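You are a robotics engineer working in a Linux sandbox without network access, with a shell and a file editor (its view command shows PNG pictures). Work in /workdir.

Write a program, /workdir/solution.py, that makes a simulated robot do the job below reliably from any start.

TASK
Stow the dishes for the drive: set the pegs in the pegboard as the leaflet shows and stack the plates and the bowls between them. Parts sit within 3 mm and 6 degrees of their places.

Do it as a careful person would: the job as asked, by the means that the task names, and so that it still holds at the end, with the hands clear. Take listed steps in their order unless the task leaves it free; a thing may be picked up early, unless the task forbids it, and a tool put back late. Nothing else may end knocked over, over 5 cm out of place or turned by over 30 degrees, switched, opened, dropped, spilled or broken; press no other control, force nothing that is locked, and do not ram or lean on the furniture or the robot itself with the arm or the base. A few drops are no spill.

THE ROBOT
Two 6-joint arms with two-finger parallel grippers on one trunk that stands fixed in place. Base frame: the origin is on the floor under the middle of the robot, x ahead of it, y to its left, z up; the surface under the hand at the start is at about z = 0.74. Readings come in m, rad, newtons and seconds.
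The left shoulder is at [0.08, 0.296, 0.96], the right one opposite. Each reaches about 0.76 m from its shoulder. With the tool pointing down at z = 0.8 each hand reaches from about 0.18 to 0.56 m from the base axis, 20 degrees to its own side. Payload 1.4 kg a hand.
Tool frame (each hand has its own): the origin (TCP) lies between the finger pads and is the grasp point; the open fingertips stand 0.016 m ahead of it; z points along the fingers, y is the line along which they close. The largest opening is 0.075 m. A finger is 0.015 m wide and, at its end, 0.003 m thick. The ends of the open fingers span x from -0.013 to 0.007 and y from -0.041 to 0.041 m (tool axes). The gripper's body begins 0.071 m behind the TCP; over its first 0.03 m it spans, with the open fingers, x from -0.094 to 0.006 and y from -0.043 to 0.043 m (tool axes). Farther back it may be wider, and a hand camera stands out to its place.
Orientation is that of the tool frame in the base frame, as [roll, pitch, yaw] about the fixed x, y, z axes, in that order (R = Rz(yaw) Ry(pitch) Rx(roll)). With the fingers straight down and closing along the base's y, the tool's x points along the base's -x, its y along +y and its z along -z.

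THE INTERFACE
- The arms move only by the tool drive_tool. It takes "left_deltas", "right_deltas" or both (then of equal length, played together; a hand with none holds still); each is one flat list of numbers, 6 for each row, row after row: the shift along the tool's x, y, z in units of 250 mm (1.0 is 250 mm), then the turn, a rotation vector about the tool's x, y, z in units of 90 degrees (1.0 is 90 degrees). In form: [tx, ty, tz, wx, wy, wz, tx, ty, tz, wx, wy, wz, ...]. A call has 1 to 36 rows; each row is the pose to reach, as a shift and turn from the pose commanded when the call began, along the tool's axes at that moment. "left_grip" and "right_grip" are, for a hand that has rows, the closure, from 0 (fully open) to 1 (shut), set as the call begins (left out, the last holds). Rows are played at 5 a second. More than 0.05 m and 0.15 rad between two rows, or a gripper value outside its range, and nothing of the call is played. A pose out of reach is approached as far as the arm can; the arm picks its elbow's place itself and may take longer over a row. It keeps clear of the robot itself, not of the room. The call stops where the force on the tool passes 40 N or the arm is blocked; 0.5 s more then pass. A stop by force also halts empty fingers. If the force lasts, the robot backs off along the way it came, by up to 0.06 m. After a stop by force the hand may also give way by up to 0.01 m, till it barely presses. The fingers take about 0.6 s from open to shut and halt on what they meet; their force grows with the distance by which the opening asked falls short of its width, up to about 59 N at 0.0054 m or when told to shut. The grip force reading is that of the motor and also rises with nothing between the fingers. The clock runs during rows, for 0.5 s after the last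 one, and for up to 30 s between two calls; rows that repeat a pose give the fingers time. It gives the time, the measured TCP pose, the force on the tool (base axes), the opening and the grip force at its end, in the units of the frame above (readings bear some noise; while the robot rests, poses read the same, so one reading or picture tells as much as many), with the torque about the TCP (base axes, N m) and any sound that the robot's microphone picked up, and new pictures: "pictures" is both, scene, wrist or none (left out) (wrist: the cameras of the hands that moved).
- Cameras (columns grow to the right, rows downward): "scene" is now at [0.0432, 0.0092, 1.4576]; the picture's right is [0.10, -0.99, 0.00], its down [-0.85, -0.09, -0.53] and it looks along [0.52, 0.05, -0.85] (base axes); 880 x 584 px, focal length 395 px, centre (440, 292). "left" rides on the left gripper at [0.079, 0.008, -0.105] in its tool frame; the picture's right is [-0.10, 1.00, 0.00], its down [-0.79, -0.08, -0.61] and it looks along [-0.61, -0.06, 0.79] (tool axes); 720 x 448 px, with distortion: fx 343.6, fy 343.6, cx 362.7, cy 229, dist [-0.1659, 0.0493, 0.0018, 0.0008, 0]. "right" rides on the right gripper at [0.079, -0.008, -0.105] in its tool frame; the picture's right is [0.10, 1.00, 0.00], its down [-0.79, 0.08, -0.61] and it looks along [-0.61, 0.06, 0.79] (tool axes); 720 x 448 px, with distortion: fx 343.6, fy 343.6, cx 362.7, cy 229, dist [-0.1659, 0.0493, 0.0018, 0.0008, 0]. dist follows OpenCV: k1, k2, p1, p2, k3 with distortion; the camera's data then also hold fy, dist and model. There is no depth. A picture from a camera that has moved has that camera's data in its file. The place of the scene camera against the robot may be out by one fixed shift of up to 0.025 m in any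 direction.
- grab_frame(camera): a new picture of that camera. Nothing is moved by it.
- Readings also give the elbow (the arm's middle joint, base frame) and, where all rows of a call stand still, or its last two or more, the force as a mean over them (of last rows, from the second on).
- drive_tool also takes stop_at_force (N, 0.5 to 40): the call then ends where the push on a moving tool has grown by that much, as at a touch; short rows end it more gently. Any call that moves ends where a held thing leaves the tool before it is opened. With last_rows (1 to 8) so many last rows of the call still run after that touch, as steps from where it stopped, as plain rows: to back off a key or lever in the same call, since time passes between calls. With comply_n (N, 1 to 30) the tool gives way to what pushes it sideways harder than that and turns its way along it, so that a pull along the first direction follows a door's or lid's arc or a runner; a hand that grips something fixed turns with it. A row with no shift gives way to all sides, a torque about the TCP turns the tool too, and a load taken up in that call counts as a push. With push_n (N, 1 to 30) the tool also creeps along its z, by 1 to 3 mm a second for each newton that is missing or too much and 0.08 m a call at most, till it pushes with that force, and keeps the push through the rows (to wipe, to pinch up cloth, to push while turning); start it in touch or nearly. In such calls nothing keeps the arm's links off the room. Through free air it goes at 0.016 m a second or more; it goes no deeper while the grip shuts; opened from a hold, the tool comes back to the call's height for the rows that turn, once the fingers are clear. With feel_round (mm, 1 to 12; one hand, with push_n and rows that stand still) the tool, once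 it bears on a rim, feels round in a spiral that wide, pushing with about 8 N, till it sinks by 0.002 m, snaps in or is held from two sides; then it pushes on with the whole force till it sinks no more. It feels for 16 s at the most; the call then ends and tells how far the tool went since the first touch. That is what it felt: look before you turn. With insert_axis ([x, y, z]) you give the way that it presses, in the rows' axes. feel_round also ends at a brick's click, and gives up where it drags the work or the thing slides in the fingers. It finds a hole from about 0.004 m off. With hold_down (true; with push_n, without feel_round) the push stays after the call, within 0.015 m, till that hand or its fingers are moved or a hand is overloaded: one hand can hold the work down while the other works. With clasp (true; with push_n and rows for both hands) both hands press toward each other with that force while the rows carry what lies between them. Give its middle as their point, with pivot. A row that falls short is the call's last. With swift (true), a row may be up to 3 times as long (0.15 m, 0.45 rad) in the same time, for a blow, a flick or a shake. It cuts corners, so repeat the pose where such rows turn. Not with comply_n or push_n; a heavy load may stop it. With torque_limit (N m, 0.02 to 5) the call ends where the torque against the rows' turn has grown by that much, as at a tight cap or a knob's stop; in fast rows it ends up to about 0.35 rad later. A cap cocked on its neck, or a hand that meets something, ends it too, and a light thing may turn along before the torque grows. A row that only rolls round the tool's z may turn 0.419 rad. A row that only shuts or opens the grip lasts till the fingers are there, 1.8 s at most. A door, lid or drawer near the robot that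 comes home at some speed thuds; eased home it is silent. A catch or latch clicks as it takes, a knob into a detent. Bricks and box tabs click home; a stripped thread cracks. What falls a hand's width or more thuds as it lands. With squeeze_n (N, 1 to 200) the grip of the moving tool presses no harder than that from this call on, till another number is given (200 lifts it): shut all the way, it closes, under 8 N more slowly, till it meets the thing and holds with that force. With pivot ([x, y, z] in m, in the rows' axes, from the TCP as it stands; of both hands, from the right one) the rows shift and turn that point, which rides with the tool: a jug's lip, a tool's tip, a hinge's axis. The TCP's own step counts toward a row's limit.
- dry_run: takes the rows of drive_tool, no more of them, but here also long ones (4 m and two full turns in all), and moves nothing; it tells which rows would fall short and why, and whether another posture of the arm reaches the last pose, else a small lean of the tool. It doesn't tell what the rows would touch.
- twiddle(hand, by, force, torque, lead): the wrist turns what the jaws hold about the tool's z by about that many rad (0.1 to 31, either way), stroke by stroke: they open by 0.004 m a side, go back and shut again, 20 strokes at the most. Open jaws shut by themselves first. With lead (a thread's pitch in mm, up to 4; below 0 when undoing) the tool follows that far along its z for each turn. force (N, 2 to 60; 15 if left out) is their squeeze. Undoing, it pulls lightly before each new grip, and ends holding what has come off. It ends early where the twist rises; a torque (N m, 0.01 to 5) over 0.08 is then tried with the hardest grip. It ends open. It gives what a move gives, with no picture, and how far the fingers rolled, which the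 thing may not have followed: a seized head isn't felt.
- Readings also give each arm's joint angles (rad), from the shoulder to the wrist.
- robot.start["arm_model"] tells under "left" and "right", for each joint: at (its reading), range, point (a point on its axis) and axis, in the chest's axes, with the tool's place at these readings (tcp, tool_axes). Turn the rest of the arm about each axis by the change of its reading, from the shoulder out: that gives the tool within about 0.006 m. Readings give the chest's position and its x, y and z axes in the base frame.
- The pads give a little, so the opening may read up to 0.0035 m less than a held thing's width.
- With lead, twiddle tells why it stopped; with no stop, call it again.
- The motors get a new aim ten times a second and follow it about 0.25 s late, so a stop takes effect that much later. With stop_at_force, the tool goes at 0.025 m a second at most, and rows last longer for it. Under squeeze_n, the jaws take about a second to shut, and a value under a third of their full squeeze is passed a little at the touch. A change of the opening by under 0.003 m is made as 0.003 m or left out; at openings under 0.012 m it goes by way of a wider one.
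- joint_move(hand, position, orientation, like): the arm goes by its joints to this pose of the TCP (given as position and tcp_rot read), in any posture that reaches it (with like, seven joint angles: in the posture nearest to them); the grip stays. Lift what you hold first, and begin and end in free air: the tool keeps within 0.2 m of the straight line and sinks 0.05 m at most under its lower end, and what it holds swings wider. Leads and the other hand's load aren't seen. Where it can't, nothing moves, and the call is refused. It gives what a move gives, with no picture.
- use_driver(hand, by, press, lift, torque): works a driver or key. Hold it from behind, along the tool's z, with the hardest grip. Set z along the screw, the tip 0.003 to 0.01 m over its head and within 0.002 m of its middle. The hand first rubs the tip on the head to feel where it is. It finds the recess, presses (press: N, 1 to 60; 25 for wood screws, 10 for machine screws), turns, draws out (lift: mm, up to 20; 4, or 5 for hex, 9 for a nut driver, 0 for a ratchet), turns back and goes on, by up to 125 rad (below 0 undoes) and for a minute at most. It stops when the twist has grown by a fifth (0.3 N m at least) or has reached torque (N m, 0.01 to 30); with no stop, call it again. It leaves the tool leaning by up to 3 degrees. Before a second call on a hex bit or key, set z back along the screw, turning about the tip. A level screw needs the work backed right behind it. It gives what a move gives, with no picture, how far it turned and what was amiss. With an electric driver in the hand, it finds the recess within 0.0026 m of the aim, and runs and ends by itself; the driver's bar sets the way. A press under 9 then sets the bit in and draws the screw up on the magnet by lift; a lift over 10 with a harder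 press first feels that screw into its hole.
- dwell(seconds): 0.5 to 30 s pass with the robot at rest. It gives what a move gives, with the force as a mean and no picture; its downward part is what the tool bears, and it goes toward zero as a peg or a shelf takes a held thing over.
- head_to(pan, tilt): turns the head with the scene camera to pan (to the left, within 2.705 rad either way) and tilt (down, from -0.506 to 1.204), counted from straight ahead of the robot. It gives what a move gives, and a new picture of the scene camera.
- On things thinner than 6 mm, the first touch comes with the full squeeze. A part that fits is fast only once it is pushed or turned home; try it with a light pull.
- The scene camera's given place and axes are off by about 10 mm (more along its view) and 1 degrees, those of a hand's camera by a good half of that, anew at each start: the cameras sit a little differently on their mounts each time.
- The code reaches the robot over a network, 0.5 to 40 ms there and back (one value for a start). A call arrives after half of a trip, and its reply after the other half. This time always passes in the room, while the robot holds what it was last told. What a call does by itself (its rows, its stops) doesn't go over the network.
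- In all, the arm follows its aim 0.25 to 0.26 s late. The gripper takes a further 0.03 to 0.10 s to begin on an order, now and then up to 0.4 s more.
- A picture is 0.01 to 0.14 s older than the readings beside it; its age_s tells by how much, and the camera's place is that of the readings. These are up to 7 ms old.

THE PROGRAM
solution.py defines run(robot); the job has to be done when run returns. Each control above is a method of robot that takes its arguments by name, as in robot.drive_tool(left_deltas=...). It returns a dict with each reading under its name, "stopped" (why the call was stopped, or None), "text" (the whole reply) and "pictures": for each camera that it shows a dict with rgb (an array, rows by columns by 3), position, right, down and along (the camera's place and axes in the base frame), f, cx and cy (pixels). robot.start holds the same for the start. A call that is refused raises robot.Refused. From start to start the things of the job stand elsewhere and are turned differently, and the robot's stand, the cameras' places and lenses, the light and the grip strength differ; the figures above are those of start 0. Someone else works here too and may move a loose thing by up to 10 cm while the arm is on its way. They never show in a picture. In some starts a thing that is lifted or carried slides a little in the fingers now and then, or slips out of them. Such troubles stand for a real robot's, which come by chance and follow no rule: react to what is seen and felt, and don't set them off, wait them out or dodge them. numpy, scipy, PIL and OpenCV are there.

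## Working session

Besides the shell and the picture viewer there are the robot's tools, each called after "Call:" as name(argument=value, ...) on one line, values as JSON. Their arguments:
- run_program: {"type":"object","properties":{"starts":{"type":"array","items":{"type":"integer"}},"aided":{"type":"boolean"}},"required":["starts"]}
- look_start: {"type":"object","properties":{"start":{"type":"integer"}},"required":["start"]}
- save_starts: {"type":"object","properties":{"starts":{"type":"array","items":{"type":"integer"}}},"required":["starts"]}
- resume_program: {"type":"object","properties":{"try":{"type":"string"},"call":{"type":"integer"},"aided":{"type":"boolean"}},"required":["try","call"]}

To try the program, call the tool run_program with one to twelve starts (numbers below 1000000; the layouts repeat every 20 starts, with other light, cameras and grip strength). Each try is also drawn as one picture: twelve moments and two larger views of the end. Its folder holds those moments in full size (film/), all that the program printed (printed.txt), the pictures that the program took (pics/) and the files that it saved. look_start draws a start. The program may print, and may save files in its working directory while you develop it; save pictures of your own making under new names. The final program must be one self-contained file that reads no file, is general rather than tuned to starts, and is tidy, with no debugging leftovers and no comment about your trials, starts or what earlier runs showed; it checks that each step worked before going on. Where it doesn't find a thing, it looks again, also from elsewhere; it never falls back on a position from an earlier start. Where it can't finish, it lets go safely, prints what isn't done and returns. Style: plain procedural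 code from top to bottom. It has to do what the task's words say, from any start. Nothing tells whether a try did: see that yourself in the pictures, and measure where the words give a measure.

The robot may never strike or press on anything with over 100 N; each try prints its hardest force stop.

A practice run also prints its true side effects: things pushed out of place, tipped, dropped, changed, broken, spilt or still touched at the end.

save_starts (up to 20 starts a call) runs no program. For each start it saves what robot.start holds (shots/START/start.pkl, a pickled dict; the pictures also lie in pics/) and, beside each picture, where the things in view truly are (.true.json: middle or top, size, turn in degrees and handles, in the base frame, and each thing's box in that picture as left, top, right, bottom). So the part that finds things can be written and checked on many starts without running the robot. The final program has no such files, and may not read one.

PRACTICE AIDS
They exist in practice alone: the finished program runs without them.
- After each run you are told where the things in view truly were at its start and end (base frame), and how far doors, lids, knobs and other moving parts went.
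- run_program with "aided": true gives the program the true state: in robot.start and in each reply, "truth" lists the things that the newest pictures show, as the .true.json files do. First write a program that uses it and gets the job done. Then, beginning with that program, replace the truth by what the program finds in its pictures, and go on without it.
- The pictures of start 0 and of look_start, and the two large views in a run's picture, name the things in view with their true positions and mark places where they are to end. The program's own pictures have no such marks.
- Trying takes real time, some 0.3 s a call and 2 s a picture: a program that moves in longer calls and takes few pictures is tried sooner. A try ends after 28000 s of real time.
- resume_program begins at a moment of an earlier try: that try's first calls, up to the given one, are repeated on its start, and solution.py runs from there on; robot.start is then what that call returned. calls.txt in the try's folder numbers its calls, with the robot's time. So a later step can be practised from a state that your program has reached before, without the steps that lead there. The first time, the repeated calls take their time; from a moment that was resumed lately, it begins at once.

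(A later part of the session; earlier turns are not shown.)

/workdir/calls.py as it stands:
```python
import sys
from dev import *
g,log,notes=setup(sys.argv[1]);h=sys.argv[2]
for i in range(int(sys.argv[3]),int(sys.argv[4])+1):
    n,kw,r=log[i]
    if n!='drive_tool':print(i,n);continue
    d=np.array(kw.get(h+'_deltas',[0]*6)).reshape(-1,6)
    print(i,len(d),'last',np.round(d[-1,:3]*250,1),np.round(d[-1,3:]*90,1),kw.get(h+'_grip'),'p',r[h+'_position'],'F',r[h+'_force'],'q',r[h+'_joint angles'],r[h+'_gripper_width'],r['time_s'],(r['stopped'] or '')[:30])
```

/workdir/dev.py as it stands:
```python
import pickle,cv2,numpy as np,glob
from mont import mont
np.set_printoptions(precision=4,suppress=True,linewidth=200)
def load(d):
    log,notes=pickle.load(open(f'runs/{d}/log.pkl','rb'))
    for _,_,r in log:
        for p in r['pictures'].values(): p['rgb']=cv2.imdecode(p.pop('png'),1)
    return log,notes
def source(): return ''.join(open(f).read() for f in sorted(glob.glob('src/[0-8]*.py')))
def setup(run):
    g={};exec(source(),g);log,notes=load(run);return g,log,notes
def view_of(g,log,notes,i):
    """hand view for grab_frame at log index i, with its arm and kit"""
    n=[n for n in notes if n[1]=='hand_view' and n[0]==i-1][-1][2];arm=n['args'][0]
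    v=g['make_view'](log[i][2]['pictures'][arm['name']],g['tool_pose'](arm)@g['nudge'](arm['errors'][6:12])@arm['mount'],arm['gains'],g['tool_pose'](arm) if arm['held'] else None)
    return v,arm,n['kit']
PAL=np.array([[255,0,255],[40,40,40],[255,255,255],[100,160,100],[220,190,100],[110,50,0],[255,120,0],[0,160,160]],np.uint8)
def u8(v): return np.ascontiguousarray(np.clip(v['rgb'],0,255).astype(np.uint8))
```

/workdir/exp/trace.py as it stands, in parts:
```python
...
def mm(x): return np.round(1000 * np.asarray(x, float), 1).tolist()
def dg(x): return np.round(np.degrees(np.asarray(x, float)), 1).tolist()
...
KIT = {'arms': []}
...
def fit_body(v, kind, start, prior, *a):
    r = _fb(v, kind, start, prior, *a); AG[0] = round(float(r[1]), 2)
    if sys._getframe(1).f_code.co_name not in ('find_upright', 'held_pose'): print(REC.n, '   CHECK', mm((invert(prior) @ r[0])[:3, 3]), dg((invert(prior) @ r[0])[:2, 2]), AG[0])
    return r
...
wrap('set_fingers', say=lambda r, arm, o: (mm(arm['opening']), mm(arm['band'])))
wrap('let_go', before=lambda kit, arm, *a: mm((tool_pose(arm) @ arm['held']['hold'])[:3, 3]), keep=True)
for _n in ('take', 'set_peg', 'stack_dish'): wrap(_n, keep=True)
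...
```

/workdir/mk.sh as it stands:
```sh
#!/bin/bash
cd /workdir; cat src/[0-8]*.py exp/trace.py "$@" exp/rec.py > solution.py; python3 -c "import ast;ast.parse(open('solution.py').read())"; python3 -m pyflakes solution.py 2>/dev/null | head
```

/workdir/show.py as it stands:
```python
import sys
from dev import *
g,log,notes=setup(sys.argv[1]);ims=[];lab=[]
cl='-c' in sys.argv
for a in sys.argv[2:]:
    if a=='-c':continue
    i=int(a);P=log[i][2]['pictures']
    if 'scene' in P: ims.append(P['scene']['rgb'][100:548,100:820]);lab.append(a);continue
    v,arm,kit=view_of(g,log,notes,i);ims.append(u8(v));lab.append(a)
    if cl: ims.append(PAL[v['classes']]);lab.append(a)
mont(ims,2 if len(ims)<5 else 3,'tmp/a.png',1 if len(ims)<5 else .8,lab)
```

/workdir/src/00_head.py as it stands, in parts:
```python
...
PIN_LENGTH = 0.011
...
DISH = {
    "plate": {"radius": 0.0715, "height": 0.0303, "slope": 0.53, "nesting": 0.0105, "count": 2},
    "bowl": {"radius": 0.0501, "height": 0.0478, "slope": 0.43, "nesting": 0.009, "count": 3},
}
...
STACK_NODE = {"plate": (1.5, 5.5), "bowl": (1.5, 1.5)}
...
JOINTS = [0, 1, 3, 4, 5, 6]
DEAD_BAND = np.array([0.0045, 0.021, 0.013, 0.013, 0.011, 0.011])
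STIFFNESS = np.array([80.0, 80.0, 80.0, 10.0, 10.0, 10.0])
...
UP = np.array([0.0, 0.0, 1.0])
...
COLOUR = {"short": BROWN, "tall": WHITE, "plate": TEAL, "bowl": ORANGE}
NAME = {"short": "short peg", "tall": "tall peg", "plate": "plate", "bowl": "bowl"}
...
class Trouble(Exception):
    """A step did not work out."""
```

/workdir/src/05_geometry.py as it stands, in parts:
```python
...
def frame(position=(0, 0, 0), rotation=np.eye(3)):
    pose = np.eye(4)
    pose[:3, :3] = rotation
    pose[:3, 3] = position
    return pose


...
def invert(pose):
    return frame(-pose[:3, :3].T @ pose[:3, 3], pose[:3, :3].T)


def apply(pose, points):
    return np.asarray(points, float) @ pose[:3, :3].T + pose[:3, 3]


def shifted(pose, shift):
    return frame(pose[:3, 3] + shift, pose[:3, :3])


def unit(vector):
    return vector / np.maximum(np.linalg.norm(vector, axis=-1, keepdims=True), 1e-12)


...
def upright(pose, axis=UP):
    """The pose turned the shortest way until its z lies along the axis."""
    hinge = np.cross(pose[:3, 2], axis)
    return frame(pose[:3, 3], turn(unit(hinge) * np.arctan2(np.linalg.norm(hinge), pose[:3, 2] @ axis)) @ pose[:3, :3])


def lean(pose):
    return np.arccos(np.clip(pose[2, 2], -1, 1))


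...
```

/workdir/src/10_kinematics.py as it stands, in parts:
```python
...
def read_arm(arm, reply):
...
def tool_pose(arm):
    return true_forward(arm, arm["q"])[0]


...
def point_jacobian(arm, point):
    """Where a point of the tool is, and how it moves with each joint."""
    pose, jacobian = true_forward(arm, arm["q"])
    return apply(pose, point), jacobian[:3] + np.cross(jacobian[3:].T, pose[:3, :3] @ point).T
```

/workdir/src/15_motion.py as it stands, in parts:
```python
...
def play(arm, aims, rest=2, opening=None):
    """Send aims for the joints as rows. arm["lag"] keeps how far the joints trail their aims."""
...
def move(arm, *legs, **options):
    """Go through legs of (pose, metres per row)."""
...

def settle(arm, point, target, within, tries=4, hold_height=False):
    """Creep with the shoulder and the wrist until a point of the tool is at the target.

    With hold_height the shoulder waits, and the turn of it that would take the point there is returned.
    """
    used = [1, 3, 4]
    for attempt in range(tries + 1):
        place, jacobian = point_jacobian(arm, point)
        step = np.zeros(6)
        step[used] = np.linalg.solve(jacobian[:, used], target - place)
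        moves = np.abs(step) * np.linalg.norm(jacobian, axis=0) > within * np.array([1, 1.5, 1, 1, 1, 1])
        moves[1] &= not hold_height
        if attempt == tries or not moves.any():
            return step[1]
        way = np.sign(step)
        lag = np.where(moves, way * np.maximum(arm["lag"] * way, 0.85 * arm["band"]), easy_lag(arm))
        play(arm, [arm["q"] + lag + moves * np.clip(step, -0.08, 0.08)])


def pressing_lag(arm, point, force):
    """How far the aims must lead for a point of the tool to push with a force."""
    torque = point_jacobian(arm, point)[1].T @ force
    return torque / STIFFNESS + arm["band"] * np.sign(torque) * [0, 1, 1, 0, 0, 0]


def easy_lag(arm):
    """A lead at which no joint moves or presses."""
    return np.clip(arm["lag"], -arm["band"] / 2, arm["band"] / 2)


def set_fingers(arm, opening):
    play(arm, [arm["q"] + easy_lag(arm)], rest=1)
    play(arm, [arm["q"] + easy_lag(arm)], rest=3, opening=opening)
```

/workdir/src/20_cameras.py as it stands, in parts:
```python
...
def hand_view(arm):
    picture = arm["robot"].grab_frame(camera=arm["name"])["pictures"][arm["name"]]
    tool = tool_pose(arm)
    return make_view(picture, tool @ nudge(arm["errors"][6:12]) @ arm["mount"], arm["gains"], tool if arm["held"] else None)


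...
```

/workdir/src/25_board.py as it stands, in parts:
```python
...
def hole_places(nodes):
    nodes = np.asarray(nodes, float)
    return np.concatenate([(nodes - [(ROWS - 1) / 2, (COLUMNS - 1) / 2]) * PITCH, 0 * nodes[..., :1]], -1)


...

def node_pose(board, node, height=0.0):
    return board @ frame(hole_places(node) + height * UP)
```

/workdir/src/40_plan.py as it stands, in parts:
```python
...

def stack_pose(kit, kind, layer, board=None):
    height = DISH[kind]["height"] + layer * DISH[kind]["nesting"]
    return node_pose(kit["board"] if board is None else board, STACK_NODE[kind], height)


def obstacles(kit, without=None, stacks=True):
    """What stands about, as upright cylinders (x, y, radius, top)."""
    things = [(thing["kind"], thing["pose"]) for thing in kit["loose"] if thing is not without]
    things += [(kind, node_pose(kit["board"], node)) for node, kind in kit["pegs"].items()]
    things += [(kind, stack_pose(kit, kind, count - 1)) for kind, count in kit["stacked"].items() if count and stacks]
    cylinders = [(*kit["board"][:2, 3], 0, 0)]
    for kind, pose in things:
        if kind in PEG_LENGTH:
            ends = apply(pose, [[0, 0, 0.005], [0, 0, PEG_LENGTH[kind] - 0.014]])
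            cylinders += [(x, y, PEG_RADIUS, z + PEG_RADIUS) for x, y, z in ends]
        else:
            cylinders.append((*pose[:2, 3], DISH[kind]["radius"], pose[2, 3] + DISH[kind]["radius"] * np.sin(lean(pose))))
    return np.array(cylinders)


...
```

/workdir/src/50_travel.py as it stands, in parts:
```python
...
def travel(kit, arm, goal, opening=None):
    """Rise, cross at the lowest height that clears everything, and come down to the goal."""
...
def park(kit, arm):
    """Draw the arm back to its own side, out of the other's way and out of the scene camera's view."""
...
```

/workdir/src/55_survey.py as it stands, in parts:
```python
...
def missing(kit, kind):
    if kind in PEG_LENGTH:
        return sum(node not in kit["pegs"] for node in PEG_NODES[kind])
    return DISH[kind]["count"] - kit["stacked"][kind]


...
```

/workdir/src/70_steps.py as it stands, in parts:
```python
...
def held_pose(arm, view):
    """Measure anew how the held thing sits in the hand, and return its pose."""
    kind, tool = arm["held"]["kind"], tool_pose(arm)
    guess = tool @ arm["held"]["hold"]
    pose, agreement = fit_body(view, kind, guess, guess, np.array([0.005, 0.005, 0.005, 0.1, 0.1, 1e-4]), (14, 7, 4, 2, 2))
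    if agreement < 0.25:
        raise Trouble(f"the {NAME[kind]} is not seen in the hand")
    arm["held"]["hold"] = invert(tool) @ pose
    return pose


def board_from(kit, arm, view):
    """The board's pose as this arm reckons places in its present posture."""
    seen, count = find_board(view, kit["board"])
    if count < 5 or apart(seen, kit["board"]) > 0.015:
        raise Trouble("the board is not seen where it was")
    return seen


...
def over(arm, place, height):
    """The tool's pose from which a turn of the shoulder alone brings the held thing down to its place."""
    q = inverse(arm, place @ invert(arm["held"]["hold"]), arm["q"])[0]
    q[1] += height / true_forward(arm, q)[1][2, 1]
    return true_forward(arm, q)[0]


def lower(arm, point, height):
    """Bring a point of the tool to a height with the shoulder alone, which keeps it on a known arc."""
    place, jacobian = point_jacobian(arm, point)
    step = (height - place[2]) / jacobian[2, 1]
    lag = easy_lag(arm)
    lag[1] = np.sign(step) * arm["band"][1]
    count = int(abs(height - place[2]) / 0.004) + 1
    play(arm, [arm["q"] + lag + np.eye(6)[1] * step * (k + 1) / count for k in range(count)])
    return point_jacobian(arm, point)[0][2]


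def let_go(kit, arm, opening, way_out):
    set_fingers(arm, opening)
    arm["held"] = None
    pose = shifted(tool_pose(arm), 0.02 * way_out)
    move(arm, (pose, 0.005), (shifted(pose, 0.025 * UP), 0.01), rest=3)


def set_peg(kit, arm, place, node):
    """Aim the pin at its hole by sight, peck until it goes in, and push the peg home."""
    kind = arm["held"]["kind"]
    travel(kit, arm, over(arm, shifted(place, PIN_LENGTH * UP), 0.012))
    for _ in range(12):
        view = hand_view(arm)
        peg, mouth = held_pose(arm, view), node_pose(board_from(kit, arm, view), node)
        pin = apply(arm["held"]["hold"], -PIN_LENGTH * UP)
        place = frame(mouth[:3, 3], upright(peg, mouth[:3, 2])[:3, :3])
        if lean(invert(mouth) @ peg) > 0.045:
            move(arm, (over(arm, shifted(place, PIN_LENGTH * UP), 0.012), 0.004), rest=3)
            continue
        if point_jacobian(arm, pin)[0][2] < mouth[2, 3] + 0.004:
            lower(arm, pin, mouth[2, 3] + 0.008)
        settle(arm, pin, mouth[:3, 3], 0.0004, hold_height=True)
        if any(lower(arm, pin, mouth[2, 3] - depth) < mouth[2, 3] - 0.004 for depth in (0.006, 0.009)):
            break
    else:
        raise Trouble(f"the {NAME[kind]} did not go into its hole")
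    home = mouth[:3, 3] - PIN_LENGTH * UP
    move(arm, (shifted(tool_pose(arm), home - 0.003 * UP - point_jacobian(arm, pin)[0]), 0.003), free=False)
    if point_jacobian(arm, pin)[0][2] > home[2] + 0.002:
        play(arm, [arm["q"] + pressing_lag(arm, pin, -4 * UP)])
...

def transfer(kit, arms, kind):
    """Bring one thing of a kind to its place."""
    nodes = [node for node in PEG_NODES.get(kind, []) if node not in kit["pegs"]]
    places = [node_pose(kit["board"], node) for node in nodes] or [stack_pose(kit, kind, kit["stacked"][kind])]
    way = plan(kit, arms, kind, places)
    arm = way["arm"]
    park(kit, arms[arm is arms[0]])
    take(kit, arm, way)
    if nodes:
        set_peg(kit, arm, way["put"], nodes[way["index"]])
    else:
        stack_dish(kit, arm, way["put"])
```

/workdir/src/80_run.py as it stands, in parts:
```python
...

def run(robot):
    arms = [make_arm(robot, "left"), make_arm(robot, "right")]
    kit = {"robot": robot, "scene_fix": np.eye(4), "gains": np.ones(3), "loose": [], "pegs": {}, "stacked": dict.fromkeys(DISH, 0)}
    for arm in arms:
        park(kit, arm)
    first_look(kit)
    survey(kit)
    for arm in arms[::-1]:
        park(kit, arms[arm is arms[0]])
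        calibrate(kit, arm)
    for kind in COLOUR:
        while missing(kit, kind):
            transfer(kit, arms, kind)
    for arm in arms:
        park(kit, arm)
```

```bash
cd /workdir; python3 - <<'EOF'
p='src/70_steps.py';s=open(p).read()
a=s.index('def lower(');b=s.index('def transfer(')
s=s[:a]+'''def lower(arm, point, height):
    """Bring a point of the tool to a height, or lightly onto what is in its way, and return where it got to.

    The shoulder alone turns, which keeps the point on a known arc whatever the friction does.
    """
    way = np.sign(point_jacobian(arm, point)[0][2] - height)
    for attempt in range(4):
        place, jacobian = point_jacobian(arm, point)
        left = (place[2] - height) * way
        if attempt == 3 or left < 0.0015:
            return place[2]
        lag = easy_lag(arm)
        lag[1] = way * max(way * arm["lag"][1], arm["band"][1])
        count = int(left / 0.004) + 1
        play(arm, [arm["q"] + lag - np.eye(6)[1] * way * left / jacobian[2, 1] * (k + 1) / count for k in range(count)])


def line_up(kit, arm, spot, point, within):
    """Hover upright with a point of the held thing over a spot of the board, aimed by sight.

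    Returns that point in the tool frame and the spot's place.
    """
    for _ in range(7):
        view = hand_view(arm)
        thing, target = held_pose(arm, view), board_from(kit, arm, view) @ frame(spot)
        tip = apply(arm["held"]["hold"], point)
        place, jacobian = point_jacobian(arm, tip)
        gap = target[:3, 3] - place
        miss = np.linalg.norm(gap - jacobian[:, 1] * gap[2] / jacobian[2, 1])
        if lean(invert(target) @ thing) > 0.04 or miss > 0.003 or not 0.003 < -gap[2] < 0.02:
            goal = over(arm, frame(target[:3, 3], upright(thing, target[:3, 2])[:3, :3]) @ frame(-point), 0.011)
            move(arm, (shifted(goal, max(-gap[2] - 0.02, 0) * UP), 0.004), (goal, 0.004), rest=3)
        elif miss < within:
            break
        settle(arm, tip, target[:3, 3], 0.0006, hold_height=True)
    return tip, target[:3, 3]


def let_go(arm, opening, way_out):
    set_fingers(arm, opening)
    arm["held"] = None
    pose = shifted(tool_pose(arm), 0.02 * way_out)
    move(arm, (pose, 0.005), (shifted(pose, 0.025 * UP), 0.01), rest=3)


def check_place(kit, arm, kind, spot):
    """Make sure that the thing just released sits upright at its spot of the board."""
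    view = hand_view(arm)
    target = board_from(kit, arm, view) @ frame(spot)
    pose, agreement = fit_body(view, kind, target, target, np.array([0.004, 0.004, 0.004, 0.07, 0.07, 1e-4]))
    if agreement < 0.3 or np.linalg.norm(pose[:3, 3] - target[:3, 3]) > 0.003 or lean(invert(target) @ pose) > 0.09:
        raise Trouble(f"the {NAME[kind]} does not sit in its place")


def set_peg(kit, arm, place, node):
    """Peck with the pin until it goes into its hole, and push the peg home."""
    kind = arm["held"]["kind"]
    travel(kit, arm, over(arm, shifted(place, PIN_LENGTH * UP), 0.014))
    for _ in range(8):
        pin, mouth = line_up(kit, arm, hole_places(node), -PIN_LENGTH * UP, 0.0009)
        if lower(arm, pin, mouth[2] - 0.007) < mouth[2] - 0.004:
            break
        lower(arm, pin, mouth[2] + 0.009)
    else:
        raise Trouble(f"the {NAME[kind]} did not go into its hole")
    home = mouth - PIN_LENGTH * UP
    move(arm, (shifted(tool_pose(arm), home - 0.003 * UP - point_jacobian(arm, pin)[0]), 0.003), free=False)
    if point_jacobian(arm, pin)[0][2] > home[2] + 0.002:
        play(arm, [arm["q"] + pressing_lag(arm, pin, -4 * UP)])
    let_go(arm, 0.032, UP)
    check_place(kit, arm, kind, hole_places(node))
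    kit["pegs"][node] = kind


def stack_dish(kit, arm, place):
    """Centre the dish between its pegs, lower it and let it go."""
    kind = arm["held"]["kind"]
    spot = stack_spot(kind, kit["stacked"][kind])
    gap = 0.005 if kit["stacked"][kind] else 0.0
    travel(kit, arm, shifted(place @ invert(arm["held"]["hold"]), 0.035 * UP))
    centre, target = line_up(kit, arm, spot + gap * UP, np.zeros(3), 0.001)
    lower(arm, centre, target[2] - 0.001)
    let_go(arm, 0.016, unit(UP - tool_pose(arm)[:3, 2]))
    check_place(kit, arm, kind, spot)
    kit["stacked"][kind] += 1


'''+s[b:]
s=s.replace("np.array([0.005, 0.005, 0.005, 0.1, 0.1, 1e-4]), (14, 7, 4, 2, 2))\n    if agreement < 0.25","np.array([0.005, 0.005, 0.005, 0.05, 0.05, 1e-4]), (14, 7, 4, 2, 2))\n    if agreement < 0.25")
open(p,'w').write(s)
p='src/40_plan.py';s=open(p).read()
a=s.index('def stack_pose(');b=s.index('def obstacles(')
s=s[:a]+'''def stack_spot(kind, layer):
    return hole_places(STACK_NODE[kind]) + (DISH[kind]["height"] + layer * DISH[kind]["nesting"]) * UP


def stack_pose(kit, kind, layer):
    return kit["board"] @ frame(stack_spot(kind, layer))


'''+s[b:]
open(p,'w').write(s)
p='src/25_board.py';s=open(p).read()
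s=s.replace('''def node_pose(board, node, height=0.0):
    return board @ frame(hole_places(node) + height * UP)''','''def node_pose(board, node):
    return board @ frame(hole_places(node))''')
open(p,'w').write(s)
p='src/15_motion.py';s=open(p).read()
s=s.replace("within, tries=4, hold_height","within, tries=5, hold_height")
open(p,'w').write(s)
p='src/00_head.py';s=open(p).read()
s=s.replace("[0.0045, 0.021, 0.013, 0.013, 0.011, 0.011]","[0.005, 0.025, 0.014, 0.016, 0.012, 0.012]")
open(p,'w').write(s)
p='exp/trace.py';s=open(p).read()
s=s.replace("before=lambda kit, arm, *a: mm((tool_pose","before=lambda arm, *a: mm((tool_pose")
open(p,'w').write(s)
EOF
cat > res.py <<'EOF'
# usage: res.py RUN N  -> writes exp/resume.py to go on from the N-th 'transfer' note of that run
import sys,base64
from dev import *
log,notes=pickle.load(open(f'runs/{sys.argv[1]}/log.pkl','rb'));d=[n for n in notes if n[1]=='transfer'][int(sys.argv[2])]
open('exp/resume.py','w').write('''
STATE = __import__("pickle").loads(__import__("base64").b64decode(%r))
def main(robot):
    kit, arms = STATE['kit'], STATE['arms']; kit['robot'] = robot
    for arm in arms: arm['robot'] = robot; read_arm(arm, robot.start) if arm['name'] + '_position' in robot.start else None
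    KIT.update(kit=kit, arms=arms)
    work(kit, arms)
'''%base64.b64encode(pickle.dumps(d[2])))
print('call',d[0],log[d[0]][0])
EOF
python3 - <<'EOF'
p='/workdir/src/80_run.py';s=open(p).read()
s=s.replace('''    for kind in COLOUR:
        while missing(kit, kind):
            transfer(kit, arms, kind)
    for arm in arms:
        park(kit, arm)
''','''    work(kit, arms)
''').replace('def run(robot):','''def work(kit, arms):
    for kind in COLOUR:
        while missing(kit, kind):
            transfer(kit, arms, kind)
    for arm in arms:
        park(kit, arm)


def run(robot):''')
open(p,'w').write(s)
EOF
./mk.sh
```

```text
(no output)
```

Call:
run_program(starts=[0,13], aided=true)

```text
start 0: the program ran to its end; ended at 262 s after 184 calls; force stops 0; side effects: none; picture: runs/014_start0/film.png
truly, at the start (base frame, m): dish pegboard middle [0.53, 0.131, 0.747], turned -89.0 degrees; short peg middle [0.362, 0.232, 0.771], turned -88.0 degrees; short peg middle [0.365, 0.153, 0.771], turned -88.0 degrees; short peg middle [0.366, 0.113, 0.771], turned -88.0 degrees; short peg middle [0.371, -0.007, 0.771], turned -88.0 degrees; tall peg middle [0.363, 0.192, 0.786], turned -88.0 degrees; tall peg middle [0.368, 0.073, 0.786], turned -88.0 degrees; tall peg middle [0.37, 0.033, 0.786], turned -88.0 degrees; tall peg middle [0.373, -0.047, 0.786], turned -88.0 degrees; camping plate middle [0.411, 0.399, 0.755], turned -100.0 degrees; camping plate middle [0.584, 0.402, 0.755], turned -91.0 degrees; camping bowl middle [0.385, -0.168, 0.764], turned -89.0 degrees; camping bowl middle [0.542, -0.254, 0.764], turned -100.0 degrees; camping bowl middle [0.589, -0.129, 0.764], turned -94.0 degrees; door side cookie middle [0.44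, -0.465, 0.801], turned -90.0 degrees; window side cookie middle [0.515, -0.465, 0.801], turned 90.0 degrees
truly, at the end (base frame, m): dish pegboard middle [0.53, 0.131, 0.747], turned -89.0 degrees; short peg middle [0.467, 0.27, 0.769], turned -140.0 degrees; short peg middle [0.47, 0.149, 0.769], turned -58.0 degrees; short peg middle [0.59, 0.153, 0.769], turned -61.0 degrees; short peg middle [0.586, 0.272, 0.769], turned -86.0 degrees; tall peg middle [0.364, 0.192, 0.786], turned -88.0 degrees; tall peg middle [0.369, 0.073, 0.786], turned -88.0 degrees; tall peg middle [0.37, 0.033, 0.786], turned -88.0 degrees; tall peg middle [0.555, 0.082, 0.764], turned -106.0 degrees; camping plate middle [0.411, 0.399, 0.755], turned -100.0 degrees; camping bowl middle [0.385, -0.168, 0.764], turned -89.0 degrees; camping bowl middle [0.542, -0.254, 0.764], turned -100.0 degrees; camping bowl middle [0.589, -0.129, 0.764], turned -94.0 degrees; leaflet middle [0.813, 0.181, 0.873], turned -82.0 degrees; peg holder middle [0.368, 0.093, 0.748], turned -88.0 degrees; door side cookie middle [0.44, -0.465, 0.801], turned -90.0 degrees
right [[1.2, -3.5, 3.4]]
136 settle ([1.7, -2.2], -6.7)
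137    settle ([-0.0, -1.3], -0.0)
139    set_fingers (18.7, [3.0, 26.6, 15.7, 10.7, 12.1, 12.4])
143    held_pose ([21.9, -0.5, 52.3], 'axis', [3.1, -0.9], 'at', [603.9, 87.4, 772.0], 0.52)
143    find_board (9, ([1.6, -2.9, 3.0], [-0.2, -0.1, -0.1]))
144 settle ([2.0, -0.8], -5.8)
146    settle ([-0.1, 0.3], -2.1)
147    held_pose ([20.7, -0.5, 56.0], 'axis', [-2.2, 0.9], 'at', [614.4, 81.0, 767.8], 0.55)
147    find_board (8, ([0.7, -2.9, 3.1], [-0.2, -0.1, -0.1]))
148 settle ([-0.8, 0.5], -11.2)
153    settle ([-2.8, 1.3], -5.5)
154    held_pose ([20.8, -0.4, 55.8], 'axis', [-2.1, 0.7], 'at', [614.4, 81.1, 774.0], 0.52)
154    find_board (8, ([0.4, -2.6, 2.4], [-0.1, -0.0, -0.0]))
155 settle ([-2.3, 1.9], -17.3)
156    settle ([-0.3, 0.4], -18.2)
157    held_pose ([20.8, -0.4, 56.1], 'axis', [-1.8, 0.5], 'at', [615.5, 80.5, 785.5], 0.53)
157    find_board (7, ([0.6, -2.4, 2.7], [-0.1, -0.0, -0.0]))
160    lower (749.8, 'off', 3.9, [611.8, 81.2, 753.8])
161    lower (765.8, 'off', 5.4, [618.3, 78.8, 771.3])
162    held_pose ([20.8, -0.4, 56.1], 'axis', [-2.2, 0.5], 'at', [617.9, 79.0, 782.3], 0.54)
162    find_board (7, ([0.9, -3.0, 3.8], [-0.2, -0.1, -0.0]))
163 settle ([-3.1, 2.2], -18.7)
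165    settle ([0.0, 0.6], -17.7)
166    held_pose ([20.8, -0.4, 56.2], 'axis', [-1.7, 0.4], 'at', [615.4, 79.9, 786.6], 0.54)
166    find_board (7, ([0.7, -2.6, 3.4], [-0.1, -0.0, -0.1]))
166 settle ([0.0, 0.9], -18.1)
171    settle ([-1.1, 1.0], -19.2)
172    held_pose ([20.8, -0.3, 56.3], 'axis', [-2.1, 0.1], 'at', [616.9, 79.7, 787.7], 0.55)
172    find_board (7, ([0.5, -3.3, 3.4], [-0.2, -0.1, -0.1]))
172 settle ([-1.5, 0.3], -19.1)
174    settle ([-0.3, -0.0], -19.0)
175    held_pose ([20.7, -0.3, 56.5], 'axis', [-1.9, 0.0], 'at', [615.9, 79.9, 787.5], 0.54)
175    find_board (7, ([0.5, -3.1, 3.4], [-0.2, -0.0, -0.1]))
178    lower (750.6, 'off', 2.4, [611.5, 81.2, 752.9])
180 let_go [617.4, 78.8, 764.5]
182    set_fingers (31.7, [3.0, 25.8, 13.7, 10.7, 12.1, 12.4])
184    find_board (0, None)
   check_place(kit, arm, kind, hole_places(node))
    ~~~~~~~~~~~^^^^^^^^^^^^^^^^^^^^^^^^^^^^^^^^^^^
  File "solution.py", line 1031, in check_place
    target = board_from(kit, arm, view) @ frame(spot)
             ~~~~~~~~~~^^^^^^^^^^^^^^^^
  File "solution.py", line 948, in board_from
    raise Trouble("the board is not seen where it was")
<run_path>.Trouble: the board is not seen where it was

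END t=262 real=411

start 13: the program ran to its end; ended at 251 s after 170 calls; force stops 0; side effects: none; picture: runs/014_start13/film.png
truly, at the start (base frame, m): dish pegboard middle [0.468, 0.076, 0.747], turned -91.0 degrees; short peg middle [0.333, 0.192, 0.771], turned -90.0 degrees; short peg middle [0.333, 0.112, 0.771], turned -90.0 degrees; short peg middle [0.333, 0.072, 0.771], turned -90.0 degrees; short peg middle [0.333, -0.048, 0.771], turned -90.0 degrees; tall peg middle [0.333, 0.152, 0.786], turned -90.0 degrees; tall peg middle [0.333, 0.032, 0.786], turned -90.0 degrees; tall peg middle [0.333, -0.008, 0.786], turned -90.0 degrees; tall peg middle [0.333, -0.088, 0.786], turned -90.0 degrees; camping plate middle [0.318, 0.371, 0.755], turned -98.0 degrees; camping plate middle [0.506, 0.366, 0.755], turned -98.0 degrees; camping bowl middle [0.338, -0.183, 0.764], turned -83.0 degrees; camping bowl middle [0.39, -0.332, 0.764], turned 34.0 degrees; camping bowl middle [0.556, -0.209, 0.764], turned -75.0 degrees; peg holder middle [0.333, 0.052, 0.748], turned -90.0 degrees
truly, at the end (base frame, m): dish pegboard middle [0.468, 0.076, 0.747], turned -91.0 degrees; short peg middle [0.409, 0.097, 0.769], turned -73.0 degrees; short peg middle [0.529, 0.094, 0.769], turned -119.0 degrees; tall peg middle [0.333, 0.152, 0.786], turned -90.0 degrees; tall peg middle [0.527, 0.015, 0.784], turned -73.0 degrees; tall peg middle [0.485, -0.064, 0.784], turned -83.0 degrees; tall peg middle [0.333, -0.087, 0.786], turned -90.0 degrees; camping plate middle [0.318, 0.371, 0.755], turned -98.0 degrees; camping plate middle [0.506, 0.366, 0.755], turned -98.0 degrees; camping bowl middle [0.338, -0.183, 0.764], turned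 -83.0 degrees; camping bowl middle [0.39, -0.332, 0.764], turned 34.0 degrees; camping bowl middle [0.556, -0.209, 0.764], turned -75.0 degrees; peg holder middle [0.333, 0.053, 0.748], turned -90.0 degrees; door side cookie middle [0.34, -0.515, 0.801], turned -90.0 degrees; window side cookie middle [0.415, -0.515, 0.801], turned 90.0 degrees; leaflet middle [0.743, 0.152, 0.873], turned -87.0 degrees
 -1.1, 2.5], [0.0, -0.2, -0.0]))
122    CHECK [0.0, 0.3, 0.7] [-0.3, 0.1] 0.92
122 transfer ======== tall t=186 real=281
122    plan ('left', 0.4, [327.9, 37.0, 755.8], [521.8, 19.2, 754.0], -30.0)
125    find_upright [[-0.6, 0.5, 0.6], [-0.7, 0.7, 0.7]]
126 settle ([0.9, 1.0], -0.3)
127    settle ([0.1, 0.2], -0.4)
129    set_fingers (18.9, [4.9, 21.6, 15.6, 15.2, 14.0, 14.5])
133    held_pose ([22.9, 0.1, 54.6], 'axis', [-1.2, 0.2], 'at', [527.3, 14.5, 780.6], 0.5)
133    find_board (7, ([-1.5, -1.9, 1.4], [-0.1, 0.0, 0.0]))
133 settle ([-2.9, 0.0], -14.2)
136    settle ([-0.5, 0.1], -13.3)
137    held_pose ([23.4, 0.2, 53.4], 'axis', [0.6, -0.8], 'at', [523.8, 15.2, 780.5], 0.52)
137    find_board (7, ([-1.1, -2.2, 1.8], [-0.1, -0.0, -0.0]))
137 settle ([1.2, -1.0], -13.6)
138    settle ([-0.1, 0.1], -14.3)
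139    held_pose ([23.1, 0.1, 54.7], 'axis', [0.5, -0.6], 'at', [526.0, 13.4, 780.2], 0.46)
139    find_board (7, ([-1.2, -2.3, 2.0], [-0.1, -0.0, -0.0]))
139 settle ([-1.4, 0.8], -13.1)
143    settle ([-0.3, 0.1], -12.0)
144    held_pose ([23.4, 0.1, 54.0], 'axis', [1.4, -1.3], 'at', [524.1, 14.6, 779.6], 0.46)
144    find_board (7, ([-1.3, -1.9, 1.9], [-0.1, 0.0, 0.0]))
146    lower (748.9, 'off', -1.3, [520.1, 17.1, 747.6])
147 let_go [521.1, 16.7, 754.1]
149    set_fingers (31.8, [4.9, 22.9, 18.2, 17.6, 14.0, 14.5])
151    find_board (6, ([-0.6, -1.9, 3.4], [-0.1, -0.1, 0.0]))
151    CHECK [0.2, -0.2, -0.7] [0.8, -0.5] 0.77
151 transfer ======== tall t=224 real=341
151    plan ('left', 0.1, [328.1, -3.0, 755.8], [480.1, -59.9, 754.0], -25.0)
154    find_upright [[-1.6, 0.2, 1.2]]
155 settle ([1.3, -1.6], 1.0)
156    settle ([-0.3, -0.7], 0.3)
158    set_fingers (18.9, [4.9, 22.9, 19.1, 18.4, 14.0, 14.5])
162    held_pose ([18.8, -0.7, 54.5], 'axis', [-0.5, 0.6], 'at', [484.5, -63.3, 780.7], 0.55)
162    find_board (5, ([-2.3, -0.3, 2.7], [0.2, -0.4, 1.1]))
165    lower (749.2, 'off', -4.3, [478.0, -59.3, 744.9])
166 let_go [478.6, -58.6, 756.1]
168    set_fingers (31.6, [4.9, 24.9, 19.1, 18.4, 14.0, 14.5])
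170    find_board (0, None)
   check_place(kit, arm, kind, hole_places(node))
    ~~~~~~~~~~~^^^^^^^^^^^^^^^^^^^^^^^^^^^^^^^^^^^
  File "solution.py", line 1031, in check_place
    target = board_from(kit, arm, view) @ frame(spot)
             ~~~~~~~~~~^^^^^^^^^^^^^^^^
  File "solution.py", line 948, in board_from
    raise Trouble("the board is not seen where it was")
<run_path>.Trouble: the board is not seen where it was

END t=251 real=382
```

```bash
cd /workdir; grep -v find_board runs/014_start0/printed.txt | sed -n '/^25 transfer/,/^143/p' | cut -c1-110 | grep -v "set_fingers\|find_upr"; python3 cmp.py 014_start0 140 184; python3 calls.py 014_start0 left 172 183 | cut -c1-170; python3 show.py 014_start0 175 184
```

```text
25 transfer ======== short t=47 real=70
25    plan ('left', 2.3, [389.0, 5.9, 756.0], [604.3, 285.8, 754.0], -25.0)
29 settle ([-1.2, 0.5], -0.0)
30    settle ([-1.3, 0.2], 0.0)
36    held_pose ([11.5, -0.2, 31.6], 'axis', [-1.2, 0.0], 'at', [608.1, 284.8, 781.9], 0.5)
36 settle ([2.2, 0.2], -17.6)
41    settle ([-0.1, 0.2], -18.4)
42    held_pose ([11.5, -0.2, 31.6], 'axis', [-1.8, -0.3], 'at', [610.6, 284.8, 782.8], 0.51)
44    lower (746.8, 'off', -1.9, [603.0, 285.5, 744.9])
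45 let_go [603.4, 285.3, 753.4]
49    CHECK [-0.1, 0.1, -0.1] [0.4, -0.1] 0.93
49 transfer ======== short t=84 real=126
49    plan ('left', 1.1, [384.2, 125.9, 756.1], [607.5, 165.8, 754.0], -30.0)
53 settle ([1.0, 0.2], -0.6)
53    settle ([1.0, 0.2], -0.6)
59    held_pose ([11.8, 0.1, 32.3], 'axis', [-0.5, 0.5], 'at', [613.5, 161.6, 779.8], 0.49)
60 settle ([0.1, 1.3], -6.6)
65    settle ([-0.3, -0.6], -5.1)
66    held_pose ([11.9, 0.0, 32.3], 'axis', [-0.3, -0.4], 'at', [609.7, 166.5, 770.0], 0.47)
66 settle ([-0.7, -0.7], -3.4)
67    settle ([-0.4, -0.0], -3.3)
68    held_pose ([11.9, 0.0, 32.4], 'axis', [0.1, -0.3], 'at', [609.4, 165.9, 769.9], 0.5)
71    lower (748.7, 'off', -0.8, [606.2, 165.6, 747.8])
73 let_go [606.0, 165.4, 753.2]
77    CHECK [-0.1, 0.3, -0.2] [0.4, -0.2] 0.84
77 transfer ======== short t=123 real=191
77    plan ('left', 1.5, [379.4, 246.0, 756.0], [484.3, 282.6, 754.0], -5.0)
81 settle ([-0.8, 1.9], -0.3)
82    settle ([-0.6, -0.2], -0.6)
88    held_pose ([3.2, -0.1, 35.8], 'axis', [-1.7, 0.1], 'at', [488.7, 281.4, 778.0], 0.57)
89 settle ([-0.4, -1.4], -11.4)
90    settle ([-0.1, -0.1], -12.0)
91    held_pose ([3.3, -0.1, 35.6], 'axis', [-1.8, 0.3], 'at', [490.2, 283.6, 776.2], 0.57)
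93    lower (746.9, 'off', -1.3, [483.3, 283.9, 745.6])
94 let_go [484.7, 284.1, 753.8]
98    CHECK [0.0, 0.3, 0.6] [-0.0, 0.0] 0.93
98 transfer ======== short t=154 real=232
98    plan ('left', 0.4, [382.7, 165.7, 756.1], [487.5, 162.6, 754.0], -10.0)
102 settle ([-3.3, -0.4], 0.1)
105    settle ([-0.0, -0.0], -0.3)
111    held_pose ([3.6, 0.1, 34.8], 'axis', [-1.7, 0.9], 'at', [492.4, 160.1, 780.2], 0.52)
111 settle ([1.2, -1.7], -15.2)
113    settle ([0.2, -0.2], -15.5)
114    held_pose ([3.7, 0.1, 34.5], 'axis', [-2.1, 1.3], 'at', [493.3, 158.6, 780.7], 0.54)
115 settle ([-2.3, 1.7], -11.5)
120    settle ([0.8, -0.7], -11.7)
121    held_pose ([3.6, 0.0, 34.7], 'axis', [-0.5, 0.3], 'at', [491.5, 158.7, 776.6], 0.56)
121 settle ([0.8, 0.7], -11.2)
123    settle ([0.2, -0.5], -11.3)
124    held_pose ([3.6, 0.0, 34.8], 'axis', [-0.6, -0.0], 'at', [492.0, 159.8, 776.7], 0.55)
127    lower (747.6, 'off', -4.4, [486.1, 161.0, 743.2])
128 let_go [487.2, 161.4, 754.4]
132    CHECK [-0.2, 0.2, 0.1] [-0.0, 0.1] 0.99
132 transfer ======== tall t=196 real=296
132    plan ('left', 0.2, [390.7, -34.4, 755.8], [609.6, 85.8, 754.0], -25.0)
136 settle ([1.7, -2.2], -6.7)
137    settle ([-0.0, -1.3], -0.0)
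143    held_pose ([21.9, -0.5, 52.3], 'axis', [3.1, -0.9], 'at', [603.9, 87.4, 772.0], 0.52)
143 tall 9 meas-true [-0.5  0.   2.1] tilt 3.4 0 ag 0.52 pin [-7.8  4.9  3.6] tool [21.9 -0.5 52.3] [-27.1   0.5]
147 tall 8 meas-true [ 0.  -1.5 -0.1] tilt 2.1 4 ag 0.54 pin [ 4.4 -2.1 -0.6] tool [20.7 -0.5 56. ] [-25.5   0.3]
154 tall 8 meas-true [ 0.4 -0.9 -1.1] tilt 2.2 4 ag 0.52 pin [ 4.8 -2.4  6.4] tool [20.8 -0.4 55.8] [-25.4   0.2]
157 tall 7 meas-true [ 0.4 -1.7 -0.9] tilt 1.8 4 ag 0.55 pin [ 5.6 -3.2 17.6] tool [20.8 -0.4 56.1] [-25.8   0.1]
162 tall 7 meas-true [ 0.5 -1.7 -1.4] tilt 2.1 4 ag 0.53 pin [ 7.8 -4.2 13.1] tool [20.8 -0.4 56.1] [-25.7   0.1]
166 tall 7 meas-true [ 0.3 -1.2 -1.5] tilt 1.7 4 ag 0.54 pin [ 5.4 -3.5 18.1] tool [20.8 -0.4 56.2] [-26.1   0.1]
172 tall 7 meas-true [ 0.8 -0.9 -1.5] tilt 2.1 4 ag 0.55 pin [ 7.2 -3.1 19.1] tool [20.8 -0.3 56.3] [-26.1  -0.1]
175 tall 7 meas-true [ 0.9 -1.8 -1.6] tilt 1.9 4 ag 0.54 pin [ 6.2 -2.9 18.9] tool [20.7 -0.3 56.5] [-26.2  -0.1]
172 grab_frame
173 3 last [ 1.3 -0.1 -0.2] [ 0.   0.3 -0. ] None p [0.5895, 0.0638, 0.8542] F [14.2, -5.9, -0.7] q [0.414, 0.967, 0.0, 0.962, 0.646, 1.545, -0.031] 0.0187 247.5 
174 3 last [ 1.5 -0.2 -0.3] [0.  0.4 0. ] None p [0.5883, 0.0644, 0.8537] F [3.9, -1.4, -2.1] q [0.415, 0.965, 0.0, 0.965, 0.649, 1.546, -0.031] 0.0187 248.6 
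175 grab_frame
176 9 last [23.3  0.1 34. ] [ 0.1  2.7 -0.1] None p [0.5885, 0.0637, 0.8441] F [-5.1, 2.7, 1.9] q [0.415, 0.986, 0.0, 0.962, 0.641, 1.545, -0.031] 0.0187 251.1 
177 7 last [ 9.7 -0.3 12.6] [ 0.1  1.2 -0. ] None p [0.586, 0.0645, 0.8302] F [-4.3, 2.5, 2.7] q [0.415, 1.011, 0.0, 0.963, 0.639, 1.545, -0.031] 0.0187 253.1 
178 3 last [ 1.4 -0.3  2.1] [0.  0.2 0. ] None p [0.5859, 0.0645, 0.8298] F [-12.7, 6.9, 2.7] q [0.415, 1.014, 0.0, 0.956, 0.644, 1.545, -0.031] 0.0187 254.2 
179 6 last [-25.7   0.8 -27.1] [-0.2 -5.1  0.2] None p [0.5911, 0.0628, 0.8336] F [12.5, -5.5, 0.2] q [0.415, 0.997, 0.0, 0.984, 0.595, 1.546, -0.031] 0.0187 255.9 
180 3 last [37.3 -1.1 23.5] [-0.1  6.1 -0.5] None p [0.5902, 0.063, 0.8306] F [3.4, -0.3, 4.1] q [0.415, 1.0, 0.0, 0.99, 0.592, 1.546, -0.031] 0.0187 257.0 
181 2 last [-29.6   0.4 -18.1] [-0.2 -5.1  0.1] None p [0.5905, 0.0635, 0.8324] F [-3.2, 1.8, -1.1] q [0.414, 0.997, 0.0, 0.991, 0.592, 1.546, -0.031] 0.0187 258.0 
182 4 last [-1.5  0.  -1.5] [-0.  -0.2  0. ] 0.5733333333333333 p [0.5937, 0.0618, 0.8369] F [4.3, -1.8, 0.9] q [0.415, 0.997, 0.0, 0.977, 0.592, 1.546, -0.031] 0.0317 25
183 11 last [-48.5  -0.1 -61.3] [-0.1 -3.8  0.1] None p [0.5999, 0.0589, 0.8937] F [-0.2, 1.2, -4.4] q [0.415, 0.956, 0.0, 0.845, 0.724, 1.546, -0.03] 0.0317 262.0 
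```

View /workdir/tmp/a.png

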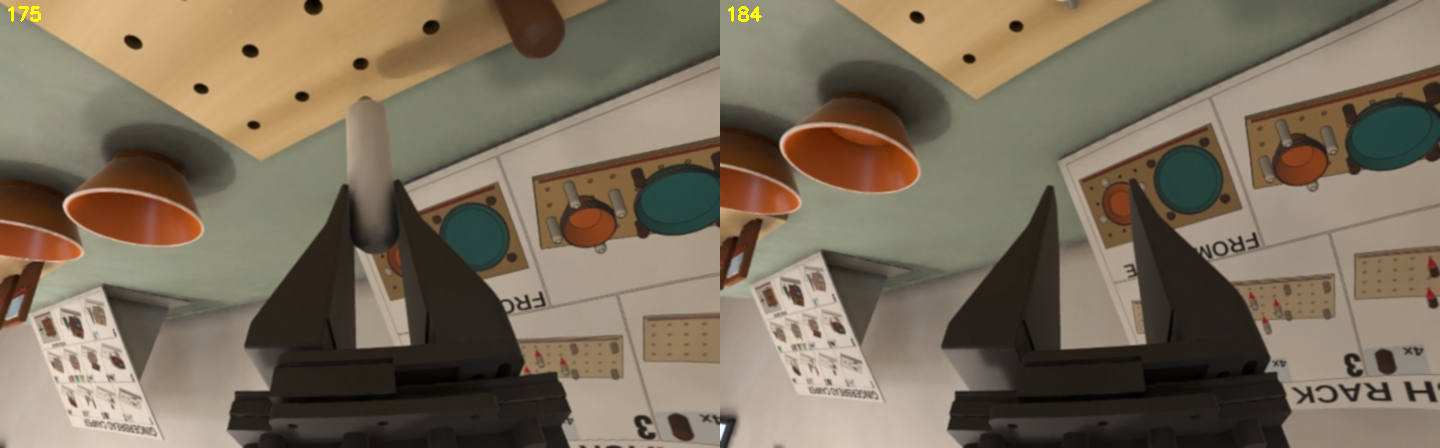

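```bash
cd /workdir; cat > res2.py <<'EOF'
# usage: res2.py RUN CALL  -> STATE from the hand_view note before that grab_frame call
import sys,base64,pickle
log,notes=pickle.load(open(f'runs/{sys.argv[1]}/log.pkl','rb'));d=[n for n in notes if n[1]=='hand_view' and n[0]==int(sys.argv[2])-1][-1]
open('exp/state.py','w').write('''
STATE = __import__("pickle").loads(__import__("base64").b64decode(%r))
def restore(robot):
    kit, arms = STATE['kit'], STATE['arms']; kit['robot'] = robot
    for arm in arms: arm['robot'] = robot
    KIT.update(kit=kit, arms=arms)
    return kit, arms
'''%base64.b64encode(pickle.dumps(d[2])))
EOF
python3 res2.py 014_start0 175; cat > exp/e9.py <<'EOF'
def where(tag, kit, arm, node):
    v = hand_view(arm); P = held_pose(arm, v); B = board_from(kit, arm, v)
    print('#', tag, 'pin', mm(apply(invert(B) @ P, -PIN_LENGTH * UP) - hole_places(node)), 'axis', dg((invert(B) @ P)[:2, 2]))
def main(robot):
    kit, arms = restore(robot); arm = arms[0]; node = (3, 2)
    for off in ((0.0025, 0), (-0.0025, 0), (0, 0.0025), (0, -0.0025)):
        pin, mouth = line_up(kit, arm, hole_places(node) + [*off, 0], -PIN_LENGTH * UP, 0.002)
        lower(arm, pin, mouth[2] - 0.003); where('touch %s' % (off,), kit, arm, node)
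        r = robot.drive_tool(left_deltas=[0.] * 12, push_n=5, feel_round=5, insert_axis=(tool_pose(arm)[:3, :3].T @ -UP).tolist())
        read_arm(arm, r); print('#', r['time_s'], r['stopped'], [l for l in r['text'].split('\n') if not l.startswith(('left_', 'right_', 'chest', 'head', 'time'))], r['left_force'], mm(point_jacobian(arm, pin)[0] - mouth))
        where('felt', kit, arm, node)
        arm['lag'] = pressing_lag(arm, pin, -3 * UP)
        set_fingers(arm, 0.0)
        move(arm, (shifted(tool_pose(arm), 0.025 * UP), 0.004))
EOF
./mk.sh exp/state.py exp/e9.py
```

```text
(no output)
```

Call:
resume_program(try="runs/014_start0", call=174, aided=true)

```text
start 0: the program ran to its end; ended at 426 s after 102 calls; force stops 0; side effects: db tall3 is still touched; picture: runs/015_start0/film.png
truly, at the start (base frame, m): dish pegboard middle [0.53, 0.131, 0.747], turned -89.0 degrees; short peg middle [0.362, 0.232, 0.771], turned -88.0 degrees; short peg middle [0.365, 0.153, 0.771], turned -88.0 degrees; short peg middle [0.366, 0.113, 0.771], turned -88.0 degrees; short peg middle [0.371, -0.007, 0.771], turned -88.0 degrees; tall peg middle [0.363, 0.192, 0.786], turned -88.0 degrees; tall peg middle [0.368, 0.073, 0.786], turned -88.0 degrees; tall peg middle [0.37, 0.033, 0.786], turned -88.0 degrees; tall peg middle [0.373, -0.047, 0.786], turned -88.0 degrees; camping plate middle [0.411, 0.399, 0.755], turned -100.0 degrees; camping plate middle [0.584, 0.402, 0.755], turned -91.0 degrees; camping bowl middle [0.385, -0.168, 0.764], turned -89.0 degrees; camping bowl middle [0.542, -0.254, 0.764], turned -100.0 degrees; camping bowl middle [0.589, -0.129, 0.764], turned -94.0 degrees; door side cookie middle [0.44, -0.465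, 0.801], turned -90.0 degrees; window side cookie middle [0.515, -0.465, 0.801], turned 90.0 degrees
truly, at the end (base frame, m): dish pegboard middle [0.531, 0.13, 0.747], turned -88.0 degrees; short peg middle [0.468, 0.269, 0.769], turned -140.0 degrees; short peg middle [0.471, 0.149, 0.769], turned -58.0 degrees; short peg middle [0.591, 0.152, 0.769], turned -61.0 degrees; short peg middle [0.587, 0.272, 0.769], turned -86.0 degrees; tall peg middle [0.364, 0.192, 0.786], turned -88.0 degrees; tall peg middle [0.369, 0.073, 0.786], turned -88.0 degrees; tall peg middle [0.37, 0.033, 0.786], turned -88.0 degrees; tall peg middle [0.597, 0.068, 0.822], turned -61.0 degrees; camping plate middle [0.411, 0.399, 0.755], turned -100.0 degrees; camping plate middle [0.584, 0.402, 0.755], turned -91.0 degrees; camping bowl middle [0.385, -0.168, 0.764], turned -89.0 degrees; camping bowl middle [0.542, -0.254, 0.764], turned -100.0 degrees; camping bowl middle [0.589, -0.129, 0.764], turned -94.0 degrees; leaflet middle [0.813, 0.181, 0.873], turned -82.0 degrees; peg holder middle [0.368, 0.093, 0.748], turned -88.0 degrees
nd_board (7, ([2.0, -0.6, 1.3], [-0.2, 0.1, 0.1]))
66 settle ([1.1, -3.2], -12.4)
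68    settle ([0.2, -0.5], -13.5)
69    held_pose ([21.2, -0.2, 55.8], 'axis', [-0.5, 1.7], 'at', [615.8, 86.9, 779.9], 0.61)
69    find_board (8, ([1.3, -0.5, 1.2], [-0.2, 0.0, 0.2]))
70    lower (752.3, 'off', 1.0, [611.6, 89.9, 753.4])
71    held_pose ([21.4, -0.1, 55.1], 'axis', [1.4, 0.8], 'at', [611.4, 90.3, 764.9], 0.58)
71    find_board (8, ([1.4, -0.1, 0.0], [-0.2, 0.1, 0.2]))
# touch (0, 0.0025) pin [0.0, 4.2, -0.2] axis [1.3, 0.5]
# 376.6 None ["left joints allow a turn about the tool's z of: [2.094, -1.92]", 'the left tool went since the first touch: [-0.0002, -0.0013, -0.0003]'] [7.8, -1.4, 9.8] [2.5, -3.8, -2.2]
73    held_pose ([21.3, -0.2, 55.5], 'axis', [-2.1, 1.2], 'at', [612.9, 84.4, 764.3], 0.6)
73    find_board (8, ([0.0, -4.4, -0.3], [-0.3, 0.2, -0.1]))
# felt pin [3.8, 2.8, -0.5] axis [-2.3, 0.9]
75    set_fingers (18.7, [3.0, 29.4, 13.7, 9.6, 12.0, 12.4])
77    held_pose ([21.3, -0.2, 55.6], 'axis', [-3.4, 2.0], 'at', [614.1, 79.5, 792.1], 0.56)
77    find_board (7, ([0.8, -3.3, 3.9], [-0.3, 0.0, -0.0]))
78 settle ([-0.2, 6.3], -5.8)
83    settle ([1.3, 2.2], 3.7)
84    held_pose ([21.4, -0.2, 55.2], 'axis', [-2.5, -2.1], 'at', [607.3, 78.1, 765.8], 0.61)
84    find_board (9, ([0.9, -3.7, 0.6], [-0.3, 0.0, 0.1]))
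85 settle ([-0.4, 7.7], 0.3)
90    settle ([-6.2, 4.8], -2.9)
91    held_pose ([21.4, -0.2, 55.4], 'axis', [-1.8, 0.1], 'at', [617.6, 74.4, 768.6], 0.62)
91    find_board (7, ([1.8, -1.6, 1.5], [-0.4, 0.1, 0.3]))
92 settle ([-3.2, 5.7], -10.7)
94    settle ([-0.2, -0.5], -5.9)
95    held_pose ([21.4, -0.2, 55.4], 'axis', [-0.8, 0.6], 'at', [613.8, 81.8, 772.7], 0.61)
95    find_board (8, ([2.4, -0.6, 2.8], [-0.2, -0.1, 0.4]))
96    lower (754.2, 'off', 0.0, [615.7, 81.0, 754.2])
97    held_pose ([21.3, -0.2, 55.5], 'axis', [-1.1, 0.7], 'at', [615.5, 81.1, 765.2], 0.6)
97    find_board (8, ([1.5, -0.4, 0.6], [-0.2, 0.0, 0.4]))
# touch (0, -0.0025) pin [4.1, -5.0, -0.5] axis [-1.1, 0.6]
# 421.3 None ["left joints allow a turn about the tool's z of: [2.094, -1.92]", 'the left tool went since the first touch: [-0.0017, 0.0007, -0.0005]'] [-0.6, -1.3, 6.2] [5.9, -3.0, -3.8]
99    held_pose ([21.5, -0.2, 55.3], 'axis', [-4.8, 2.3], 'at', [617.3, 80.6, 764.3], 0.59)
99    find_board (7, ([1.3, -0.2, -0.4], [-0.3, 0.2, 0.2]))
# felt pin [6.9, -5.9, -0.3] axis [-5.0, 2.2]
101    set_fingers (18.7, [3.0, 31.4, 13.7, 9.6, 12.3, 12.4])
END t=426 real=386
```

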